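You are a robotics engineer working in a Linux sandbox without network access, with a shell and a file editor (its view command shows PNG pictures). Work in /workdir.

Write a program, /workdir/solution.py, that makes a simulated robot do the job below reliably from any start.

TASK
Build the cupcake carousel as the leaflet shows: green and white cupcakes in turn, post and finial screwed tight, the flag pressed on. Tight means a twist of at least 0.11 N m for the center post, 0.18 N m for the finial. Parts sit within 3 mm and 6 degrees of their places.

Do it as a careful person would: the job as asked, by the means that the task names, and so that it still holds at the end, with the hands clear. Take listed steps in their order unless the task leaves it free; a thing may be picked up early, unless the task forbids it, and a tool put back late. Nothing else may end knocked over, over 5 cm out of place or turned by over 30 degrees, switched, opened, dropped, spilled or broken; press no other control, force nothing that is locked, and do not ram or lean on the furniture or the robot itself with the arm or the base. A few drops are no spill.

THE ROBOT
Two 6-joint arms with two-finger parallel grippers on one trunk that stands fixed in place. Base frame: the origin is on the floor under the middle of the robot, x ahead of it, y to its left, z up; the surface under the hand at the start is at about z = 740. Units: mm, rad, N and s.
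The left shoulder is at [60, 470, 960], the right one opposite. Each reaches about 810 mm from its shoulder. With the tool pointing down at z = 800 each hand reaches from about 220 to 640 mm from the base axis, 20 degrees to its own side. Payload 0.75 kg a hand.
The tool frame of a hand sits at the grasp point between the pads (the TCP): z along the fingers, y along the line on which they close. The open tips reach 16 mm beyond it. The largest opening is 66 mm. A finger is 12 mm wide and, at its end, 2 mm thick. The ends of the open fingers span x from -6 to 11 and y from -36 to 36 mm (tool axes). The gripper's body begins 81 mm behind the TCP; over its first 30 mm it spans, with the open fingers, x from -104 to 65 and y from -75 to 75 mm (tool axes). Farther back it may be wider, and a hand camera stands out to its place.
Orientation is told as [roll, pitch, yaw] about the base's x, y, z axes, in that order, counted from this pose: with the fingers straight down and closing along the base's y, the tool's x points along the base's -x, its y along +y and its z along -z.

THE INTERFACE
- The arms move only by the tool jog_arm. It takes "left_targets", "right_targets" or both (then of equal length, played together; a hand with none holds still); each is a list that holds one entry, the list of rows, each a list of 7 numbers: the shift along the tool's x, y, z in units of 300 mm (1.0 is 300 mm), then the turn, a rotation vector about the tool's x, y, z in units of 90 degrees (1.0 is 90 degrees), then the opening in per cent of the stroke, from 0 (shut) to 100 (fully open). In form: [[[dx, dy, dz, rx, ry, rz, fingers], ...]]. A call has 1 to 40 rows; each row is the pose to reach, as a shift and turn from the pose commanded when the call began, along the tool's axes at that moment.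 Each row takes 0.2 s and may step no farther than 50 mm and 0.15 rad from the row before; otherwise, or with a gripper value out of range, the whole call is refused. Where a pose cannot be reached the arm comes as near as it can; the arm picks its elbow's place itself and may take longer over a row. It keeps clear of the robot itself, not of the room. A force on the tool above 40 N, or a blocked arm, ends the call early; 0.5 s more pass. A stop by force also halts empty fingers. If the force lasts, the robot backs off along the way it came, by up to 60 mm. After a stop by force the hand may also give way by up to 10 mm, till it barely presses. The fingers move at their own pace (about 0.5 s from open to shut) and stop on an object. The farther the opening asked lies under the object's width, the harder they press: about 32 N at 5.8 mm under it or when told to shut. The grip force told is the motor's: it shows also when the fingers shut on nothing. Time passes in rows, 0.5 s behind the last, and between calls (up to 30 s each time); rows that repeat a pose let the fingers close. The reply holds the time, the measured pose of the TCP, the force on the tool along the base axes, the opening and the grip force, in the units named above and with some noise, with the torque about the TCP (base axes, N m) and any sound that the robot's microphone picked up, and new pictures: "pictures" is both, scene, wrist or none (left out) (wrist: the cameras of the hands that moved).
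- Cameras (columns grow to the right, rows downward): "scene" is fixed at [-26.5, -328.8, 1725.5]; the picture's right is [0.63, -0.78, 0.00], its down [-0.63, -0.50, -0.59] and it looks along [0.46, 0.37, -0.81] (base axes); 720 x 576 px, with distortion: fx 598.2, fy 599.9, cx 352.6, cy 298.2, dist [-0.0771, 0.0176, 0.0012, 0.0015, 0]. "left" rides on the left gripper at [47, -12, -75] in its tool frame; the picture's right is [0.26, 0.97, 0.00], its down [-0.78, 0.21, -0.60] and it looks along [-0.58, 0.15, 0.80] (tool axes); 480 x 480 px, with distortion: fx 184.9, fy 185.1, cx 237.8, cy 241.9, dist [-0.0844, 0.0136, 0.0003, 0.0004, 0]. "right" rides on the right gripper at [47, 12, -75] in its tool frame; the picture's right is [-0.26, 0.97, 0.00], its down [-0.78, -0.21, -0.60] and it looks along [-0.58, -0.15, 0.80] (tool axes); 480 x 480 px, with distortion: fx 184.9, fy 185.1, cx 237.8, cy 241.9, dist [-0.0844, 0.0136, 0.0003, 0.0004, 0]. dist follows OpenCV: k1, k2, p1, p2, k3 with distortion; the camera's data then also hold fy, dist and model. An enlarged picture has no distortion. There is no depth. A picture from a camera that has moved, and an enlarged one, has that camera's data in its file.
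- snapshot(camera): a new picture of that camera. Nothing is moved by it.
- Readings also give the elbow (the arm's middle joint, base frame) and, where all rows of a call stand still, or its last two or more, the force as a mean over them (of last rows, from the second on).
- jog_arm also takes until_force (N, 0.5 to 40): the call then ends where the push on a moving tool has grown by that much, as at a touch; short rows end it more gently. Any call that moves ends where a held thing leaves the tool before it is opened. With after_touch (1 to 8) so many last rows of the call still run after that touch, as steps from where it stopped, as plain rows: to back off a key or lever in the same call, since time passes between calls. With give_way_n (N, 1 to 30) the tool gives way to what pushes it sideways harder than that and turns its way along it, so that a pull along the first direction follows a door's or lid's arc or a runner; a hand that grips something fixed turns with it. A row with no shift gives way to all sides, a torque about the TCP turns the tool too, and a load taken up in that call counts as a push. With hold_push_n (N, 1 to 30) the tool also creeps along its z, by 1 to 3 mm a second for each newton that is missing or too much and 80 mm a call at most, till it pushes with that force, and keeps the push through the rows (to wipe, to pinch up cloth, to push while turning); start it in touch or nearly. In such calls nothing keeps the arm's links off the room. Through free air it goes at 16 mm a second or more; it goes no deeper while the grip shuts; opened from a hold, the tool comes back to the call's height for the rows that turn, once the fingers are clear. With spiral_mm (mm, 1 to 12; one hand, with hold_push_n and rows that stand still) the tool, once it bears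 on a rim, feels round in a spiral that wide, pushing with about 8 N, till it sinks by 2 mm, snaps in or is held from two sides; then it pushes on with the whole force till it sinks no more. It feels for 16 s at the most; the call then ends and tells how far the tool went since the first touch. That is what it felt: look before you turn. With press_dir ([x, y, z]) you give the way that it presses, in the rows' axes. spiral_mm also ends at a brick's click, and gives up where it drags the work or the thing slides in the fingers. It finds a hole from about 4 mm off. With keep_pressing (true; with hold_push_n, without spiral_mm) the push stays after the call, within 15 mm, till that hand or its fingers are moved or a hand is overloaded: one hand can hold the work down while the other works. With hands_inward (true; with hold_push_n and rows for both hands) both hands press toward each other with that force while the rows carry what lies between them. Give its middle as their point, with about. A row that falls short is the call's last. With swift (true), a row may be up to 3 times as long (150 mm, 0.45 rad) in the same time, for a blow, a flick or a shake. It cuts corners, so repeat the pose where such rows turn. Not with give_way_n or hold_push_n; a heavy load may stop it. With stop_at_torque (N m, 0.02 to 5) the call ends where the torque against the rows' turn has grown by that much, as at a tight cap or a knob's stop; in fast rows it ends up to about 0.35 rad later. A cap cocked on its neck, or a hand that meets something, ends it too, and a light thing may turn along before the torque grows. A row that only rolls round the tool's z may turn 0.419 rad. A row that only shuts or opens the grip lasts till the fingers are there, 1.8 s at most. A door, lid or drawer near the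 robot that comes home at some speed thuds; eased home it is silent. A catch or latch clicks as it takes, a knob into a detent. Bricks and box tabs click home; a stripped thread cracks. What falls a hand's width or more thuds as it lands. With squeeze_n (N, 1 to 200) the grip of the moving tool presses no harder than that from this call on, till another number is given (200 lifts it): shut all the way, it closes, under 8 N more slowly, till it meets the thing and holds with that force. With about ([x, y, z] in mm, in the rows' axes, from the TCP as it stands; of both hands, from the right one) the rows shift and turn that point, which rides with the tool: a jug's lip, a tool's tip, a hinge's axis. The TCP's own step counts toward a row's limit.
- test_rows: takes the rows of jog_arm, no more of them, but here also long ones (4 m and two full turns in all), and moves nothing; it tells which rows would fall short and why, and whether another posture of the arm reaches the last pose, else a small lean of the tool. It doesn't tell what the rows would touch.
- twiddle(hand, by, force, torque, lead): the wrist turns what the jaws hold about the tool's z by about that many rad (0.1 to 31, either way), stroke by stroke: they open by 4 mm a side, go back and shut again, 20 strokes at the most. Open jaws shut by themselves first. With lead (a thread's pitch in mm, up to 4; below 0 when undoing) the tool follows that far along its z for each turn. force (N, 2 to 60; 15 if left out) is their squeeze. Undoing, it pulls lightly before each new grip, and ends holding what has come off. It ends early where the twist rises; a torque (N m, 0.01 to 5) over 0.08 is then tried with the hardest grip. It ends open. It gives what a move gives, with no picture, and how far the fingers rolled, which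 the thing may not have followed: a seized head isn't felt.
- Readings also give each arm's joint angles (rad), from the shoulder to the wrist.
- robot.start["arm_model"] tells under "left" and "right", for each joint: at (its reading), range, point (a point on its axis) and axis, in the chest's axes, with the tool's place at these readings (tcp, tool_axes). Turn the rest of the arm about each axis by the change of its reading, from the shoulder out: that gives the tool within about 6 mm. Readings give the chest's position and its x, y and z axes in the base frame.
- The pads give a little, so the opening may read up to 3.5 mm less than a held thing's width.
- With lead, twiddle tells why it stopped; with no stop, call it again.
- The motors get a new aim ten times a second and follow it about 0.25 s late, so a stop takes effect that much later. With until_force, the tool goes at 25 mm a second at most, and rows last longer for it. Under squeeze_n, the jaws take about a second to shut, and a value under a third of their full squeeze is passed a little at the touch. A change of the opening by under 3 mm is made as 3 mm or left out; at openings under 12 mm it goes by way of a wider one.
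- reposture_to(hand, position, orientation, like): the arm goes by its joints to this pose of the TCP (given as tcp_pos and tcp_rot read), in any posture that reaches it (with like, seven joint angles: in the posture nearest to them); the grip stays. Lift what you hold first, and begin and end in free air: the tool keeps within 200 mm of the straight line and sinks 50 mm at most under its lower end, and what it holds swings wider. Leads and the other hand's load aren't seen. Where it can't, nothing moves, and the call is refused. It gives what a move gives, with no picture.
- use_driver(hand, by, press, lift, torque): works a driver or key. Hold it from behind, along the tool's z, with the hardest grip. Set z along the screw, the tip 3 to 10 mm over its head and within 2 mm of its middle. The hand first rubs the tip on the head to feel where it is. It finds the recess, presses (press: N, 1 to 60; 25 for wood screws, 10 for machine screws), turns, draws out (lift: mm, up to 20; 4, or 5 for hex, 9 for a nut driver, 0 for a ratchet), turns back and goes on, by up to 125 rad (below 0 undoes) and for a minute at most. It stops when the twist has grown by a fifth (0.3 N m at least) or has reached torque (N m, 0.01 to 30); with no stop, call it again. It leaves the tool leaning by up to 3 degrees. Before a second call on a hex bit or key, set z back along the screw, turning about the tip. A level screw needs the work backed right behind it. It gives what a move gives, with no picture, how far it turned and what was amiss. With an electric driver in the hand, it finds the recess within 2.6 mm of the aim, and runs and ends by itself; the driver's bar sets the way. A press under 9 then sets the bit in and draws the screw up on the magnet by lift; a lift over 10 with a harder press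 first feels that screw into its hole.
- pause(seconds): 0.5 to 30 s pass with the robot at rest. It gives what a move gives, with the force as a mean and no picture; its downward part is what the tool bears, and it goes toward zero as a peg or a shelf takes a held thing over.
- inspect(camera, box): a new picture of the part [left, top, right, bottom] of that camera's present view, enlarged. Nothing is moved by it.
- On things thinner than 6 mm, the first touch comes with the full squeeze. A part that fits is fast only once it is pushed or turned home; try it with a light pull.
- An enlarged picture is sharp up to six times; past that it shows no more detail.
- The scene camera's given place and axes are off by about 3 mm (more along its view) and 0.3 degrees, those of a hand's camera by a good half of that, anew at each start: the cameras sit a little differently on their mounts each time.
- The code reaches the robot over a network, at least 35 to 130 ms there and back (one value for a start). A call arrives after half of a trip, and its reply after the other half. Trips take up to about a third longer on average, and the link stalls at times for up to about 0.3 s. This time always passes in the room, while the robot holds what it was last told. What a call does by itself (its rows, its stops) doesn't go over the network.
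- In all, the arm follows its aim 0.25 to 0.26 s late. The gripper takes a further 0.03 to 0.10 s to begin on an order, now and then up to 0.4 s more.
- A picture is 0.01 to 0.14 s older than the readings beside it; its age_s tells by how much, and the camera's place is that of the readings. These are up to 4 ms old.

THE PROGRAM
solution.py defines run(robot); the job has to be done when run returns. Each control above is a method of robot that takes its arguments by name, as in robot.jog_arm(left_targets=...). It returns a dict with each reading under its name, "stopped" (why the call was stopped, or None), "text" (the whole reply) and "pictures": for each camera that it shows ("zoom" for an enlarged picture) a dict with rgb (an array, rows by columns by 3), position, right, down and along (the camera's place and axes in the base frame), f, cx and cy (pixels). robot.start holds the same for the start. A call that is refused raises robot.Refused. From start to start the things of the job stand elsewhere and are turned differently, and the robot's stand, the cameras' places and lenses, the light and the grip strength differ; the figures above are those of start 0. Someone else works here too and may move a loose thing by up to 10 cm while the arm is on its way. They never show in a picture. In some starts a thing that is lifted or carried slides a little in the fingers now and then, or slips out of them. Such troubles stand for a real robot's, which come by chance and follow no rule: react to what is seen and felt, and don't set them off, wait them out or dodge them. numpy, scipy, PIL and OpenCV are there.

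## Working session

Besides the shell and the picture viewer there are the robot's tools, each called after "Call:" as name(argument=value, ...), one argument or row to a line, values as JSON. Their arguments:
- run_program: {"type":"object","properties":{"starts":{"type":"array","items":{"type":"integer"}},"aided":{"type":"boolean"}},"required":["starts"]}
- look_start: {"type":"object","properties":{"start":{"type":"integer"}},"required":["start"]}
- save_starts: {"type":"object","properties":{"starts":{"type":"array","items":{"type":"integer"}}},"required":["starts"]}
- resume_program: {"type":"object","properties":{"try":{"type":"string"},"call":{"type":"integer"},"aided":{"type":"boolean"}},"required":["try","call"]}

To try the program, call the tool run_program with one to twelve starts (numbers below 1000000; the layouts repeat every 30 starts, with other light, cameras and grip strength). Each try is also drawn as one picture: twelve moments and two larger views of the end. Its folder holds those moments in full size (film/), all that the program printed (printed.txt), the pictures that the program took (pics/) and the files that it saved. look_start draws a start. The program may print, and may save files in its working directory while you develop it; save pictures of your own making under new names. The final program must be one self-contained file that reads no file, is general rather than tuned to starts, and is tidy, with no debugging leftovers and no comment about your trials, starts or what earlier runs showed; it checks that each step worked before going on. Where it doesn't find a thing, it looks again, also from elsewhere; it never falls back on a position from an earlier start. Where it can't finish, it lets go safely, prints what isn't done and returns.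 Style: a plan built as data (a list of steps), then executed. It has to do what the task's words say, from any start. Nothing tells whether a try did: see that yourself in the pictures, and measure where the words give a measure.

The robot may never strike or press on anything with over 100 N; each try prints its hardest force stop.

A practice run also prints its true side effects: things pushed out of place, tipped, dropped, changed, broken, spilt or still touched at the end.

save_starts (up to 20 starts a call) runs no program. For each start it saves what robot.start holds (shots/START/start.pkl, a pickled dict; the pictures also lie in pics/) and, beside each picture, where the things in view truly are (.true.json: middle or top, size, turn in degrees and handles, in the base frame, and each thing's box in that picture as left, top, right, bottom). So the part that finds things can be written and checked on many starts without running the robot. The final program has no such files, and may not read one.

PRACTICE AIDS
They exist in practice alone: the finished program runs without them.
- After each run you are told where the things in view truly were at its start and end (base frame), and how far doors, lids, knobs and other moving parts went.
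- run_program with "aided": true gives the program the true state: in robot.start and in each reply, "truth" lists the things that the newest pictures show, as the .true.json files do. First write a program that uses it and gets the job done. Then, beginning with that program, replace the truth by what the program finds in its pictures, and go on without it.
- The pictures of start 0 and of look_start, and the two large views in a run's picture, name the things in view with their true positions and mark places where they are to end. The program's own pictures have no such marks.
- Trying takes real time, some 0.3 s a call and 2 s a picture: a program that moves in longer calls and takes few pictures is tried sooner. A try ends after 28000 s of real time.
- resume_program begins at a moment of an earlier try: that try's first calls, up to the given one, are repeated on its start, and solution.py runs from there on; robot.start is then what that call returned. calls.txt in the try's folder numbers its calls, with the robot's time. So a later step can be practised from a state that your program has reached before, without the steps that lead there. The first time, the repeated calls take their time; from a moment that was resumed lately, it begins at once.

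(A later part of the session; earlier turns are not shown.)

```bash
cd /workdir; wc -l dev/*.py; cat dev/a_geom.py dev/b_vision.py
```

```text
   104 dev/a_geom.py
   288 dev/b_vision.py
    95 dev/c_kin.py
   106 dev/d_parts.py
    34 dev/dbg.py
   144 dev/e_find.py
   193 dev/f_arm.py
    33 dev/fake.py
   207 dev/g_plan.py
   300 dev/h_eyes.py
   255 dev/i_hands.py
   137 dev/j_job.py
    43 dev/mock.py
    19 dev/mont.py
    27 dev/x1.py
    49 dev/x2.py
    43 dev/x3.py
    48 dev/x4.py
    46 dev/x5.py
    52 dev/x6.py
    13 dev/x7.py
    65 dev/x_hook.py
    49 dev/x_lib.py
    35 dev/x_lib2.py
    34 dev/x_log.py
     5 dev/x_watch.py
  2424 total
import contextlib
import functools
import itertools
from dataclasses import dataclass

import cv2
import numpy as np
from scipy.sparse.csgraph import dijkstra
from scipy.spatial.transform import Rotation

# ---------------------------------------------------------------- geometry (mm and rad; poses are 4 x 4)

X, Y, Z = np.eye(3)
DEG = np.pi / 180
TOOL_DOWN = np.diag([-1.0, 1.0, -1.0])


def length(vectors):
    return np.linalg.norm(vectors, axis=-1)


def unit(vectors):
    return vectors / length(vectors)[..., None]


def turn(vector):
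    return cv2.Rodrigues(np.asarray(vector, float))[0]


def about(axis, angles):
    """Rotations about the x, y or z axis (0, 1 or 2)."""
    i, j = (axis + 1) % 3, (axis + 2) % 3
    rotations = np.zeros(np.shape(angles) + (3, 3))
    rotations[..., axis, axis] = 1
    rotations[..., i, i] = rotations[..., j, j] = np.cos(angles)
    rotations[..., j, i], rotations[..., i, j] = np.sin(angles), -np.sin(angles)
    return rotations


def frame(position=(0, 0, 0), rotation=np.eye(3)):
    pose = np.zeros(np.broadcast_shapes(np.shape(position)[:-1], rotation.shape[:-2]) + (4, 4))
    pose[..., :3, :3], pose[..., :3, 3], pose[..., 3, 3] = rotation, position, 1
    return pose


def inverse(pose):
    return frame(-pose[:3, :3].T @ pose[:3, 3], pose[:3, :3].T)


def carry(poses, points):
    """Points given in a pose's axes, in the axes that the pose is given in."""
    origin = poses[..., None, :3, 3] if poses.ndim > 2 else poses[:3, 3]
    return np.asarray(points, float) @ np.swapaxes(poses[..., :3, :3], -1, -2) + origin


def nudge(change):
    """The pose made of a shift (first three numbers) and a turn (last three)."""
    return frame(change[:3], turn(change[3:]))


def change_of(pose):
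    return np.r_[pose[:3, 3], Rotation.from_matrix(pose[:3, :3]).as_rotvec()]


def raised(pose, height):
    return frame(np.multiply.outer(height, Z)) @ pose


def spun(angles):
    return frame(rotation=about(2, angles))


def heading(vectors):
    return np.arctan2(vectors[..., 1], vectors[..., 0])


def level(angles):
    return about(2, angles)[..., 0]


def wrap(angle, period=2 * np.pi):
    return (angle + period / 2) % period - period / 2


def slant(pose):
    """The angle between a part's axis and the vertical."""
    return np.arccos(np.clip(pose[2, 2], -1, 1))


def swing(start, end):
    """The shortest rotation that takes one direction into another."""
    axis = np.cross(start, end)
    return turn(axis / max(length(axis), 1e-12) * np.arctan2(length(axis), start @ end))


def tool_axes(bearing, lean):
    """Fingers pointing down and leaning towards a bearing; they close along a level line."""
    return about(2, bearing) @ about(1, -lean) @ TOOL_DOWN


def blend(start, end, count):
    """Evenly spaced poses after start, up to end."""
    change = change_of(inverse(start) @ end)
    return np.array([start @ nudge(change * share) for share in np.arange(1, count + 1) / count])


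# ---------------------------------------------------------------- pictures and outlines

BRASS, WHITE, GREEN, STEEL, HOLE, CAKE, DARK, ORANGE, WOOD, MIRROR, NOTHING = range(11)


class Shape:
    """Turned pieces (x, y, material, [(radius, height), ...]) and marks drawn on them, true to so many mm."""

    def __init__(self, pieces, marks=np.zeros((0, 10)), roughness=0.25):
        faces, rims = [], []
        for x, y, material, profile in pieces:
            profile = np.array(profile, float)
            steps = np.diff(profile, axis=0)
            normals = unit(np.c_[steps[:, 1], -steps[:, 0]])
            for (r0, z0), (r1, z1) in zip(profile, profile[1:]):
                faces.append((x, y, r0, z0, r1, z1 + 0.01 * (z1 == z0), material))
            for k in range(1, len(profile) - 1):
                rims.append((x, y, *profile[k], *normals[k - 1], *normals[k], material))
        self.faces, self.rims, self.marks, self.roughness = np.array(faces), np.array(rims), marks, roughness
        self.middle = Z * (self.faces[:, 3].min() + self.faces[:, 3].max()) / 2
        self.radius = np.hypot(self.faces[:, 2].max(), np.ptp(self.faces[:, 3]) / 2)

    def cast(self, eye, rays):
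        """Distance and material of the first surface along each unit ray."""
        x, y, r0, z0, r1, z1, material = self.faces.T
        slope = (r1 - r0) / (z1 - z0)
        ex, ey, er = eye[0] - x, eye[1] - y, r0 + slope * (eye[2] - z0)
        dx, dy, dz = rays.T[:, :, None]
        a = dx * dx + dy * dy - (slope * dz) ** 2
        b = dx * ex + dy * ey - slope * dz * er
        square = b * b - a * (ex * ex + ey * ey - er * er)
        root = np.sqrt(np.maximum(square, 0))
        nearest = np.full(a.shape, np.inf)
        for distance in ((-b - root) / a, (-b + root) / a):
            z = eye[2] + distance * dz
            hit = (square > 0) & (distance > 0) & ((z - z0) * (z - z1) <= 0)
            nearest = np.where(hit, np.minimum(nearest, distance), nearest)
        distance = nearest.min(1)
        return distance, np.where(np.isfinite(distance), material[nearest.argmin(1)], NOTHING)

    def outline(self, eye, spacing):
        """Rows of point, tangent, outward direction and material along the silhouette, so many rad apart."""
        def spread(table, spans, middles, least):
            counts = np.clip(np.round(spans / (spacing * length(middles - eye))), least, 150).astype(int)
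            owner = np.repeat(np.arange(len(table)), counts)
            return table[owner].T, (np.arange(len(owner)) - (np.cumsum(counts) - counts)[owner] + 0.5) / counts[owner]

        walls = self.faces[self.faces[:, 5] > self.faces[:, 3]]
        (x, y, r0, z0, r1, z1, material), share = spread(walls, length(walls[:, 4:6] - walls[:, 2:4]),
                                                         walls[:, [0, 1, 3]], 0)
        axis = np.c_[x, y, z0]
        cosine = (r0 + (eye[2] - z0) * (r1 - r0) / (z1 - z0)) / length((eye - axis)[:, :2])
        rows = [self.marks[::max(1, int(spacing * length(eye)))]]
        for side in (-1, 1):
            out = level(heading(eye - axis) + side * np.arccos(np.clip(cosine, -1, 1)))
            up = out * (r1 - r0)[:, None] + np.outer(z1 - z0, Z)
            normal = out * (z1 - z0)[:, None] - np.outer(r1 - r0, Z)
            rows.append(np.c_[axis + out * r0[:, None] + up * share[:, None], unit(up), unit(normal),
                              material][np.abs(cosine) < 1])
        (x, y, r, z, out0, up0, out1, up1, material), share = spread(self.rims, 2 * np.pi * self.rims[:, 2],
                                                                     self.rims[:, [0, 1, 3]], 8)
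        out = level(2 * np.pi * share)
        points = np.c_[x, y, z] + out * r[:, None]
        below, above = out * out0[:, None] + np.outer(up0, Z), out * out1[:, None] + np.outer(up1, Z)
        seen = ((eye - points) * below).sum(1) * ((eye - points) * above).sum(1) < 0
        rows = np.vstack(rows + [np.c_[points, np.cross(Z, out), unit(below + above), material][seen]])
        return rows[rows[:, 9] != MIRROR]


def ramp(values, low, high):
    return np.clip((values - low) / (high - low), 0, 1)


class View:
    """A picture, its camera model, and maps of how much each pixel looks like a material."""

    def __init__(self, picture, camera):
        self.camera, self.angles, self.change = camera, camera.arm.angles if camera.arm else None, np.zeros(6)
        self.focal = np.array([picture["f"], picture.get("fy", picture["f"])])
        self.centre = np.array([picture["cx"], picture["cy"]])
        self.distortion = np.array(picture.get("dist", np.zeros(5)), float)
        self.size = np.array(picture["rgb"].shape[1::-1])
        self.rgb = cv2.GaussianBlur(np.uint8(picture["rgb"]), (0, 0), 0.8)
        self.open = np.pad(np.ones(self.size[::-1] - 8, np.uint8), 4)
        self.maps = {}

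    @property
    def pose(self):
        return self.camera.pose_at(self.angles) @ nudge(self.change)

    def freedom(self, shift, tilt):
        """How far its pose may be off, as an unknown of a fit."""
        return self.change, [shift] * 3 + [tilt] * 3

    def map(self, material, absolute=False):
        """In thousandths: a map that falls across a material's edge or, if absolute, is 1 on it and else 0."""
        if (material, absolute) not in self.maps:
            red, green, blue = cv2.split(np.log(self.rgb / np.float32(self.camera.tint) + 4))
            warm, leafy, yellow = red - blue, green - red, green - blue
            falling = {
                BRASS: lambda: np.minimum(warm, 1.8) + 0.5 * np.minimum(leafy + 0.3, 0),
                WHITE: lambda: 0.7 * blue - 0.6 * np.abs(warm) - 0.6 * np.abs(leafy),
                GREEN: lambda: 1.2 * np.clip(leafy, -0.1, 0.9),
                STEEL: lambda: -np.abs(warm),
                HOLE: lambda: -0.7 * green,
                CAKE: lambda: 0.6 * green + yellow,
                DARK: lambda: -0.7 * green,
                ORANGE: lambda: 0.5 * warm - leafy,
            }
            showing = {
                BRASS: lambda: ramp(yellow, 0.45, 0.75) * ramp(leafy, 0.15, 0) * ramp(leafy, -0.9, -0.65),
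                WHITE: lambda: ramp(np.abs(warm) + np.abs(leafy), 0.45, 0.25) * ramp(green, 4.4, 4.8),
                GREEN: lambda: ramp(leafy, 0.2, 0.5),
                ORANGE: lambda: ramp(leafy, -0.45, -0.7) * ramp(warm, 0.9, 1.3),
                WOOD: lambda: ramp(warm, 0.2, 0.35) * ramp(leafy, -0.05, -0.15) * ramp(yellow, 0.7, 0.5),
            }
            self.maps[material, absolute] = np.int16(1000 * (showing if absolute else falling)[material]())
        return self.maps[material, absolute]

    def pixels(self, points):
        """Pixels of points given in the camera's own axes."""
        flat = np.clip(points[..., :2] / np.maximum(points[..., 2:], 1.0), -9, 9)
        if self.distortion.any():
            k1, k2, p1, p2, _ = self.distortion
            x, y = flat[..., 0], flat[..., 1]
            r2 = x * x + y * y
            gain = 1 + k1 * r2 + k2 * r2 * r2
            flat = np.stack([x * gain + 2 * p1 * x * y + p2 * (r2 + 2 * x * x),
                             y * gain + p1 * (r2 + 2 * y * y) + 2 * p2 * x * y], -1)
        return flat * self.focal + self.centre

    def project(self, points):
        return self.pixels(carry(inverse(self.pose), points))

    def sharpness(self, point):
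        """Pixels for each mm at a point; 0 if it is hidden."""
        return self.sees(self.project([point]))[0] * self.focal[0] / length(point - self.pose[:3, 3])

    def mask(self, body, image=None):
        """Leaves out the pixels in which the hull of these points shows."""
        local = carry(inverse(self.pose), body)
        local = local[local[:, 2] > 6]
        if len(local) > 2:
            flat = local[:, :2] / local[:, 2:]
            flat /= np.maximum(length(flat) / 4, 1)[:, None]
            hull = cv2.convexHull(np.float32(flat))[:, 0]
            border = np.linspace(hull, np.roll(hull, -1, 0), 6, axis=1).reshape(-1, 2)
            outline = np.int32(self.pixels(100 * np.c_[border, np.ones(len(border))]))
            cv2.fillPoly(self.open if image is None else image, [outline], 0)

    def sees(self, pixels, image=None):
        column, row = np.clip(pixels, 0, self.size - 1).astype(int).T
        return (self.open if image is None else image)[row, column].T > 0

    @staticmethod
    def sample(image, pixels):
        count = pixels.size // 2
        grid = np.resize(np.float32(pixels), (count // 1000 + 1, 1000, 2))
        values = cv2.remap(image, grid, None, cv2.INTER_LINEAR, borderMode=cv2.BORDER_REPLICATE)
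        return np.float32(values.reshape(-1, *image.shape[2:])[:count].reshape(pixels.shape[:-1] + image.shape[2:]))


class Outline:
    """The edges that a shape should show in a view, and where the picture has them."""

    def __init__(self, view, shape, pose, others=()):
        self.view = view
        eye = inverse(pose)[:3, 3]
        rows = shape.outline(eye, (6 if shape.radius > 100 else 4) / view.focal[0])
        points = carry(pose, rows[:, :3])
        rows = rows[(points[:, 2] > 8) & view.sees(view.pixels(points))]
        rays = rows[:, :3] - eye
        across = unit(np.cross(rays, rows[:, 3:6]))
        across *= np.sign((across * rows[:, 6:9]).sum(1))[:, None]
        scale, keep = view.focal[0] / length(rays), np.ones(len(rows), bool)
        for gap in (1.0, 3.5):
            beside = unit(rays + across * (gap / scale)[:, None]) @ pose[:3, :3].T
            for other, other_pose in [(shape, pose), *others]:
                middle = carry(other_pose, other.middle)
                near = np.flatnonzero(keep & (length(np.cross(beside, middle)) < other.radius))
                if len(near):
                    back = inverse(other_pose)
                    depth, material = other.cast(back[:3, 3], beside[near] @ back[:3, :3].T)
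                    keep[near] = (material != rows[near, 9]) & (depth > length(rays[near]) - 3 * gap / scale[near] - 1.5)
        self.points, self.material, self.scale = rows[keep, :3], rows[keep, 9].astype(int), scale[keep]
        self.pixels = view.pixels(carry(pose, self.points))
        motion = np.stack([view.pixels(carry(pose, self.points + 0.01 * axis)) - self.pixels for axis in (X, Y, Z)], 1)
        self.normals = unit(np.einsum("na,nab->nb", rows[keep, 3:6], motion))[:, ::-1] * [1, -1]
        self.normals *= np.sign(np.einsum("na,nab,nb->n", across[keep], motion, self.normals))[:, None]
        gradient = np.einsum("nab,nb->na", motion, self.normals) / 0.01
        self.jacobian = np.c_[gradient, np.cross(self.points, gradient)]
        self.noise = np.hypot(0.7, shape.roughness * self.scale)
        self.misses = self.weight = np.zeros(len(self.points))
        self.reach = 3

    def search(self, millimetres):
        """Looks for each edge that near to where it should be."""
        if not len(self.points):
            return
        view = self.view
        self.reach = reach = int(np.clip(millimetres * np.median(self.scale), 3, 40))
        offsets = np.arange(-reach - 4, reach + 5.0)
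        lines = self.pixels[:, None] + offsets[:, None] * self.normals[:, None]
        strips = np.array([lines + side * self.normals[:, None, ::-1] * [1, -1] for side in (-1.5, 0, 1.5)])
        looks = np.zeros(strips.shape[1:3])
        for material in np.unique(self.material):
            own = self.material == material
            looks[own] = view.sample(view.map(material), strips[:, own]).mean(0) / 1000
        drop = (looks[:, 2:-6] + looks[:, 3:-5] - looks[:, 5:-3] - looks[:, 6:-2]) / 2
        best = (np.minimum(drop, 0.4 + 0.3 * drop) * np.exp(-0.5 * (offsets[4:-4] / (reach + 1.0)) ** 2)).argmax(1)
        rows = np.arange(len(best))
        near = view.sample(view.rgb, strips[:, rows[:, None], best[:, None] + np.arange(1, 8)]).mean(0)
        outer, contrast = near[:, -1] / view.camera.tint, (near[:, 0] - near[:, -1]) / view.camera.tint
        share = ((near / view.camera.tint - outer[:, None]) * contrast[:, None]).sum(2) / ((contrast ** 2).sum(1)[:, None] + 1)
        self.misses = -offsets[best + 4] - np.clip(np.clip(share, 0, 1).sum(1) - 3.5, -1.5, 1.5)
        on_robot = (outer.max(1) < 62) & (outer.max(1) + 6 < 1.3 * (outer.min(1) + 6))
        self.weight = ramp(drop[rows, best], 0.08, 0.28) * ~on_robot

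    def matched(self):
        return float((self.weight * (np.abs(self.misses) < 2 * self.noise)).sum())

    def best_slide(self, reach):
        """The shift in the picture, of so many pixels at most, that fits the edges best."""
        step = max(1.0, reach / 14)
        grid = np.arange(-reach, reach + 0.1, step)
        slides = np.array(list(itertools.product(grid, grid)))
        total = -1e-3 * length(slides)
        for material in np.unique(self.material):
            own = np.flatnonzero(self.material == material)
            looks = cv2.GaussianBlur(self.view.map(material), (0, 0), 0.6 * step)
            pixels, gap = self.pixels[own] + slides[:, None], (1.5 + 0.6 * step) * self.normals[own]
            drop = self.view.sample(looks, pixels - gap) - self.view.sample(looks, pixels + gap)
            total += np.clip(drop / 1000, -0.3, 0.5).sum(1)
        return slides[total.argmax()]


def fit(views, parts, unknowns, reaches, others=()):
    """Lays the parts' outlines on the views' edges by changing the unknowns in place.

    An unknown is a vector that the poses depend on, with its likely size. The outlines are searched within each
    reach (mm) in turn. Returns them, by view and part.
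    """
    sizes = np.concatenate([size for _, size in unknowns]).astype(float)
    free = np.flatnonzero(sizes)
    values = np.concatenate([vector for vector, _ in unknowns])

    def poses_at(values, things):
        for (vector, _), piece in zip(unknowns, np.split(values, np.cumsum([len(v) for v, _ in unknowns]))):
            vector[:] = piece
        return np.array([inverse(view.pose) for view in views])[:, None] @ np.array([thing.pose for thing in things])

    def effect(index):
        step = back @ poses_at(values + 1e-3 * sizes * (np.arange(len(sizes)) == index), parts)
        return 1e3 * step[..., [0, 1, 2, 2, 0, 1], [3, 3, 3, 1, 2, 0]]

    back = np.linalg.inv(poses_at(values, parts))
    effects = np.stack([effect(index) for index in free], -1)
    things = list(parts) + [other for other in others if other not in parts]
    for reach in reaches:
        outlines = np.empty((len(views), len(parts)), object)
        for row, poses in enumerate(poses_at(values, things)):
            placed = [(thing.kind.shape, pose) for thing, pose in zip(things, poses)]
            for column in range(len(parts)):
                outline = outlines[row, column] = Outline(views[row], *placed[column],
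                                                          placed[:column] + placed[column + 1:])
                outline.search(reach)
        for strictness in (1, 2, 4):
            curvature, slope, jacobians = np.eye(len(free)), values[free] / sizes[free], []
            for outline, effect_on in zip(outlines.flat, effects.reshape(-1, 6, len(free))):
                tolerance = np.maximum(outline.reach / strictness, 1.2 * outline.noise)
                weight = outline.weight / (1 + (outline.misses / tolerance) ** 2) ** 2
                weight /= np.maximum(outline.noise, outline.reach / 4) ** 2 * (1 + outline.weight.sum() / 40)
                jacobians.append(outline.jacobian @ effect_on)
                curvature += (jacobians[-1].T * weight) @ jacobians[-1]
                slope += (jacobians[-1].T * weight) @ outline.misses
            step = -np.linalg.solve(curvature, slope)
            values[free] += step * sizes[free]
            for outline, jacobian in zip(outlines.flat, jacobians):
                outline.misses = outline.misses + jacobian @ step
    poses_at(values, parts)
    return outlines


def agreement(outlines):
    """The share of the outlines' points that lie on edges of the pictures."""
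    return sum(outline.matched() for outline in outlines) / (sum(len(outline.points) for outline in outlines) + 12)
```

```bash
cd /workdir; cat dev/d_parts.py dev/f_arm.py
```

```text
# ---------------------------------------------------------------- the parts (z counts from a part's foot)

TABLE = 740.0
SIXTHS = np.arange(6) * 60 * DEG
SOCKETS, RINGS = 100 * level(SIXTHS), 67 * level(SIXTHS + 30 * DEG)


@dataclass(frozen=True, eq=False)
class Kind:
    name: str
    shape: Shape
    solids: list  # cylinders (x, y, radius, foot, top) that cover it
    probes: list  # points (x, y, z, material) that show its colours
    stand: float = TABLE  # the height of its foot where it waits
    holds: tuple = ()  # heights at which it may be taken, each with how far beyond the TCP that point then lies
    width: float = 0.0  # its width there
    squeeze: float = 200.0
    weight: float = 0.3
    period: float = 0.0  # the turn that maps it on itself; 0 if it is round
    lying: tuple = ()  # the height of its middle and the slant of its axis when it lies on its side
    play: float = 7.0  # the room left beside each finger when it is taken


def edge(points, material, inside):
    """Marks along a line where a patch of a material ends; inside is a point of that patch."""
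    points = np.array(points, float)
    middles, tangents = (points[1:] + points[:-1]) / 2, unit(np.diff(points, axis=0))
    return np.c_[middles, tangents, unit(middles - inside), np.full(len(middles), material)]


def ring(radius, height, material, offset=0.0):
    return [(x, y, height, material) for x, y, _ in radius * level(SIXTHS + offset)]


def canopy_marks():
    marks = []
    for angle, hole in zip(SIXTHS, SOCKETS + 15 * Z):
        marks.append(edge(hole + 4.6 * level(np.linspace(0, 2 * np.pi, 30)), HOLE, hole))
        border = np.linspace(86 * X + 15.3 * Z, 22 * X + 49.6 * Z, 70)
        inside = carry(spun(angle + 30 * DEG), border[35])
        marks += [edge(carry(spun(angle + side * DEG), border), GREEN, inside) for side in (15, 45)]
    return np.vstack(marks)


def cupcake(name, frosting, cake):
    shape = Shape([(0, 0, WHITE, [(0, 0), (15.2, 0), (20.6, 22), (0, 22)]),
                   (0, 0, cake, [(0, 22), (20.6, 22), (21.1, 24.5), (19.6, 28.5), (14, 32.5), (0, 32.5)]),
                   (0, 0, frosting, [(0, 33), (15.7, 33), (17.2, 36), (15.5, 41), (4, 53), (0, 53)])],
                  roughness=0.7)
    probes = ring(7, 44, frosting) + ring(33, 0, WOOD)[::2]
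    return Kind(name, shape, [(0, 0, 21, 0, 34), (0, 0, 16, 34, 53)], probes, holds=((25, 3), (26, 10)), width=42, squeeze=3.5,
                weight=0.2, lying=(19, 103 * DEG))


BASE = Kind(
    "base",
    Shape([(0, 0, WHITE, [(0, -15), (114.6, -15), (114.6, -1.5), (113.1, 0), (0, 0)])]
          + [(x, y, BRASS, [(17, 0), (19.1, 0), (22.85, 8.1), (20.45, 8.1), (17, 0), (19.1, 0)]) for x, y, _ in RINGS]
          + [(x, y, BRASS, [(0, 0), (7.65, 0), (7.65, 17.6), (6.95, 18.3), (0, 18.3)]) for x, y, _ in SOCKETS]),
    [(0, 0, 115, -20, 0)] + [(x, y, 23, 0, 8) for x, y, _ in RINGS] + [(x, y, 8, 0, 18) for x, y, _ in SOCKETS],
    ring(30, 0, WHITE) + ring(104, 0, WHITE, 30 * DEG) + ring(100, 12, BRASS) + ring(87, 5, BRASS, 30 * DEG),
    stand=760, period=60 * DEG)
POST = Kind(
    "center post",
    Shape([(0, 0, BRASS, [(0, 0), (9.9, 0), (9.9, 153), (5.9, 153), (5.9, 173.5), (4.6, 175), (0, 175)]),
           (0, 0, STEEL, [(0, 175), (4, 175), (4, 182.4), (3.2, 183.2), (0, 183.2)])]),
    [(0, 0, 10, 0, 153), (0, 0, 6, 153, 183)], [(0, 0, z, BRASS) for z in (15, 50, 85, 120, 145, 162)],
    stand=750, holds=((135, 0), (110, 8)), width=20, weight=2.0, lying=(10, 90 * DEG))
DRUM = Kind(
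    "drum",
    Shape([(0, 0, GREEN, [(0, 0), (20.8, 0), (20.8, 7), (18.5, 9), (0, 9)]),
           (0, 0, MIRROR, [(0, 9), (19.5, 9), (19.5, 111), (0, 111)]),
           (0, 0, GREEN, [(0, 111), (18.5, 111), (20.8, 113), (20.8, 120), (0, 120)])]),
    [(0, 0, 21, 0, 120)], ring(16, 119, GREEN) + ring(19, 4, GREEN)[::2],
    holds=((95, 0), (60, 4), (110, 8)), width=40, squeeze=20, weight=0.8, lying=(21, 90 * DEG))
GREEN_CUPCAKE, WHITE_CUPCAKE = cupcake("green cupcake", GREEN, CAKE), cupcake("white cupcake", WHITE, DARK)
POLE = Kind(
    "pole",
    Shape([(0, 0, BRASS, [(0, 0), (1, 0), (2.6, 1.3), (3.5, 4), (3.5, 16), (5.65, 16), (5.65, 116), (3.5, 116),
                          (3.5, 128), (2.6, 130.7), (1, 132), (0, 132)])]),
    [(0, 0, 6, 0, 132)], [(0, 0, z, BRASS) for z in (25, 45, 65, 85, 105, 120)],
    stand=744, holds=((100, 3), (80, 12)), width=11.5, weight=0.5, lying=(6, 90 * DEG))
CANOPY = Kind(
    "canopy",
    Shape([(0, 0, WHITE, [(0, 12), (115.3, 12), (115.3, 15), (88, 15), (17.8, 50), (0, 50)]),
           (0, 0, BRASS, [(0, 50), (17.8, 50), (17.8, 68), (0, 68)])], canopy_marks()),
    [(0, 0, 116, 0, 16), (0, 0, 82, 16, 24), (0, 0, 66, 24, 32), (0, 0, 50, 32, 40), (0, 0, 34, 40, 47),
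     (0, 0, 18, 47, 68)],
    [(0, 0, 62, BRASS)] * 2 + ring(68, 25, GREEN, 30 * DEG) + ring(68, 25, WHITE) + ring(105, 15, WHITE, 30 * DEG),
    holds=((61, 8),), width=36, weight=2.0, period=60 * DEG)
FINIAL = Kind(
    "finial",
    Shape([(0, 0, BRASS, [(0, 0), (13.1, 0), (13.1, 8.9), (10.2, 9.4), (10.2, 10.1), (11.9, 11.6), (13.6, 14.7),
                          (13.6, 17.5), (11.6, 22.4), (2.5, 26.6), (2.5, 35), (1.3, 36.8), (0, 36.8)])]),
    [(0, 0, 13.5, 0, 24), (0, 0, 3, 24, 37)], [(0, 0, 12, BRASS)] + ring(8, 5, BRASS)[::2] + ring(8, 17, BRASS)[1::2],
    holds=((16, 7), (16, 11)), width=27, weight=0.6, lying=(14, 83 * DEG), play=5.5)
FLAG = Kind(
    "flag",
    Shape([(0, 0, WHITE, [(0, 0), (6.5, 0), (6.5, 15), (2.1, 17), (2.1, 55), (3, 57), (1.2, 60), (0, 60)])],
          np.vstack([edge(np.linspace(root, (37, 0, 45), 35), ORANGE, (14, 0, 45)) for root in ((3, 0, 55), (3, 0, 35))])),
    [(0, 0, 6.5, 0, 17), (0, 0, 3, 17, 60), (10, 0, 5, 37, 54), (20, 0, 5, 40, 51), (32, 0, 5, 43, 48)],
    [(0, 0, 11, WHITE), (8, 0, 45, ORANGE), (0, 0, 6, WHITE), (16, 0, 45, ORANGE)] + ring(16, 0, WOOD)[::2],
    stand=750, holds=((11, 9), (9, 12)), width=13, weight=0.1, period=2 * np.pi, lying=(5, 94 * DEG))
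STOCK = {CANOPY: 1, DRUM: 1, POST: 1, POLE: 6, GREEN_CUPCAKE: 3, WHITE_CUPCAKE: 3, FLAG: 1, FINIAL: 1}


# ---------------------------------------------------------------- cameras and arms

class Trouble(Exception):
    """A step did not go as planned."""


class Lost(Trouble):
    """Something is not where it was."""


class Hemmed(Trouble):
    """No hand gets at a part."""


def told_pose(picture):
    axes = np.c_[picture["right"], picture["down"], picture["along"]]
    return frame(picture["position"], Rotation.from_matrix(axes).as_matrix())


class Camera:
    """The scene camera, or one that rides on an arm."""

    def __init__(self, robot, name, arm=None):
        self.robot, self.name, self.arm = robot, name, arm
        self.tint, self.errors = np.array([1.12, 1.0, 0.9]), np.zeros(6)
        self.mount = told_pose(robot.start["pictures"][name])
        if arm:
            self.mount = inverse(arm.chain.pose(arm.angles)) @ self.mount
        self.lens = View(robot.start["pictures"][name], self)

    def pose_at(self, angles):
        return (self.arm.pose_at(angles) if self.arm else np.eye(4)) @ self.mount @ nudge(self.errors)

    def box_round(self, points):
        """The part of the picture that shows these points."""
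        size = self.lens.size
        pixels = self.lens.pixels(carry(inverse(self.pose_at(self.arm and self.arm.angles)), points))
        low, high = np.clip([pixels.min(0), pixels.max(0)], 0, size)
        half = size * np.clip(((high - low) / size).max(), 1 / 6, 1) / 2
        middle = np.clip((low + high) / 2, half, size - half)
        return np.r_[middle - half, middle + half].round().astype(int).tolist()

    def shoot(self, arms, points=None):
        """A view of all there is, or an enlarged one of some points, with the arms in it left out."""
        box = None if points is None else self.box_round(points)
        if box is None or box[2] - box[0] > 0.8 * self.lens.size[0]:
            picture = self.robot.snapshot(camera=self.name)["pictures"][self.name]
        else:
            picture = self.robot.inspect(camera=self.name, box=box)["pictures"]["zoom"]
        if self.arm:
            self.arm.angles = self.arm.chain.solve(told_pose(picture) @ inverse(self.mount))
        view = View(picture, self)
        for arm in arms:
            for body in arm.bodies(arm.angles)[:3 if arm is self.arm else None]:
                view.mask(body)
        return view


GIVE = np.array([4.0, 3.2, 2.75, 18.0, 15.0, 15.0]) / 1000  # rad for each N m on a joint
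FRICTION = np.array([5.1, 4.0, 5.0, 1.8, 1.6, 5.8]) / 1000  # rad by which an unloaded joint trails its aim
NEAR_ENOUGH = np.array([1.2, 1.2, 1.5, 2.5, 2.5, 4.0]) / 1000  # a joint that is off by less is left to stick


class Arm:
    """Drives one arm along joint paths, making up for its sag, its friction and the errors of its readings."""

    def __init__(self, robot, side):
        self.robot, self.side, self.chain = robot, side, Kinematics(robot.start, side)
        self.errors, self.trim, self.drift = np.zeros(12), np.zeros(6), np.zeros(6)
        self.grip, self.load, self.opening, self.push = Placed(parent=self), None, FULL_GAP, 0.0
        self.read(robot.start)
        self.aim, self.parking, self.camera = self.angles, self.angles, Camera(robot, side, self)

    def read(self, reply):
        self.reply, self.gap = reply, reply[self.side + "_finger_gap"]
        axes = Rotation.from_euler("xyz", reply[self.side + "_tcp_rot"]).as_matrix() @ TOOL_DOWN
        self.angles = self.chain.solve(frame(reply[self.side + "_tcp_pos"], axes))

    def footing(self):
        return frame(self.chain.shoulder) @ nudge(self.errors[6:]) @ frame(-self.chain.shoulder)

    def pose_at(self, angles):
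        return self.footing() @ self.chain.pose(angles + self.errors[:6]) @ nudge(self.trim)

    @property
    def pose(self):
        return self.pose_at(self.angles)

    def solve(self, poses):
        return self.chain.solve(inverse(self.footing()) @ poses @ inverse(nudge(self.trim))) - self.errors[:6]

    def sight(self, target, bearing, lean, height):
        """Joint angles with the TCP at a height from which the hand's camera looks at a point."""
        tool = frame(rotation=tool_axes(heading(target - self.chain.shoulder) + bearing, lean))
        camera = tool @ self.camera.mount
        distance = (target[2] - height - camera[2, 3]) / camera[2, 2]
        return self.solve(frame(target - carry(camera, distance * Z)) @ tool)

    def balls(self, angles, gap=None, loaded=True):
        load = np.zeros((0, 4))
        if self.load and loaded:
            load = balls_of(self.load.kind).copy()
            load[:, :3] = carry(inverse(self.pose) @ self.load.pose, load[:, :3])
        middles, radii = self.chain.balls(angles + self.errors[:6], self.gap if gap is None else gap, load)
        return carry(self.footing(), middles), radii

    def bodies(self, angles):
        """Points whose hulls cover the fingers, the rest of the hand and the two links."""
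        joints = carry(self.footing(), self.chain.chain(angles + self.errors[:6])[1])
        pieces = [np.c_[carry(self.pose_at(angles), piece[:, :3]), piece[:, 3]] for piece in self.chain.hand(self.gap)]
        pieces += [np.c_[joints[ends], [48, 48]] for ends in ([1, 2], [2, 4])]
        return [(piece[:, None, :3] + piece[:, 3:, None] * STAR).reshape(-1, 3) for piece in pieces]

    def sag(self, angles, push=0.0):
        """How far the joints give way to the weights, and to pressing down with so many N."""
        poses, points, axes = self.chain.chain(angles)
        weights = [(7.8, points[..., 1:3, :].mean(-2), 2), (6.9, points[..., 3:5, :].mean(-2), 4),
                   (7.8, carry(poses, [(-10, 0, -120)])[..., 0, :], 6),
                   ((self.load.kind.weight if self.load else 0) - push, poses[..., :3, 3], 6)]
        return GIVE * sum(np.cross(axes, points - place[..., None, :])[..., 2] * np.expand_dims(weight, -1) / 1000
                          * (np.arange(6) < joints) for weight, place, joints in weights)

    def lag(self):
        """How far the joints are held back by friction and by what the hand meets."""
        return self.aim + self.sag(self.angles, self.push) + self.drift - self.angles

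    def settle_aim(self):
        """Gives the arm a known aim where it stands."""
        self.aim, self.push = self.angles - self.sag(self.angles), 0.0
        pose = self.chain.pose(self.aim)
        turns = Rotation.from_matrix(pose[:3, :3] @ TOOL_DOWN).as_euler("xyz")
        self.read(self.robot.reposture_to(hand=self.side, position=pose[:3, 3].tolist(), orientation=turns.tolist(),
                                          like=np.insert(self.aim, 2, 0).tolist()))

    def send(self, aims, **options):
        """Plays joint aims as rows, in as many calls as they need."""
        aims, rows = list(aims), []
        while aims:
            back, last = inverse(self.chain.pose(self.aim)), self.aim
            while aims and len(rows) < 40:
                step = change_of(inverse(self.chain.pose(last)) @ self.chain.pose(aims[0]))
                if length(step[:3]) > 46 or length(step[3:]) > 0.14:
                    aims.insert(0, (last + aims[0]) / 2)
                    continue
                last = aims.pop(0)
                row = change_of(back @ self.chain.pose(last)) / np.repeat([300, np.pi / 2], 3)
                rows.append([*row.tolist(), float(np.clip(100 * self.opening / FULL_GAP, 0, 100))])
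            self.aim = last
            self.read(self.robot.jog_arm(**{self.side + "_targets": [rows]}, pictures="none", **options))
            rows = []
            reason, short = self.reply["stopped"], "out of reach" in self.reply["text"]
            if reason or short:
                self.settle_aim()
                raise Lost(f"the {self.side} arm was stopped: {reason}") if reason else Trouble("a pose was out of reach")

    def follow(self, path, push=0.0, rest=0, **options):
        """Goes through joint angles, one a row, aiming ahead of each joint by its friction."""
        aims, there, self.push = [], self.angles, np.ravel(push)[-1]
        for angles, sag in zip(path, self.sag(np.array(path), push)):
            friction = FRICTION + 0.4 * np.abs(sag)
            ahead = angles + friction * np.clip((angles - there) / NEAR_ENOUGH, -1, 1)
            aims.append(ahead - sag - self.drift)
            there = np.clip(there, ahead - friction, ahead + friction)
        self.send(aims + aims[-1:] * rest, **options)
        return self.angles - there

    def paced(self, corners, speed):
        """Rows along straight lines in joint space that start and end gently; speed is in mm a second."""
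        corners = np.array(corners)
        dense = np.vstack([corners[:1]] + [np.linspace(a, b, 9)[1:] for a, b in zip(corners, corners[1:])])
        way = np.r_[0, np.cumsum(self.chain.travel(dense[:-1], dense[1:]) + 1e-6)]
        count = int(way[-1] / (0.2 * speed)) + 2
        steps = np.minimum(np.minimum(np.arange(count) + 1, 0.5 * (count - np.arange(count))), 2)
        return np.array([np.interp(way[-1] * np.cumsum(steps) / steps.sum(), way, joint) for joint in dense.T]).T

    def line_to(self, *poses, speed=60.0, **options):
        line = np.vstack([blend(start, end, 4) for start, end in zip([self.pose, *poses], poses)])
        return self.follow(self.paced([self.angles, *self.solve(line)], speed), **options)

    def set_fingers(self, opening, squeeze=200.0):
        """Opens or shuts the fingers while the arm keeps its aim."""
        self.opening = min(opening, FULL_GAP)
        self.send([self.aim] * (3 if opening else 8 if squeeze < 8 else 5), squeeze_n=float(squeeze))

    def home_in(self, pose, point=np.zeros(3), within=1.0, tries=4):
        """Corrects the arm till a point (tool axes) is where this pose puts it. Returns what is left, in mm."""
        for attempt in range(tries + 1):
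            miss = length(carry(self.pose, point) - carry(pose, point))
            if attempt == tries or (miss < within and length(change_of(inverse(self.pose) @ pose)[3:]) < 0.015 * within):
                return miss
            self.drift = np.clip(self.drift + 0.3 * self.follow([self.solve(pose)]), -0.008, 0.008)
```

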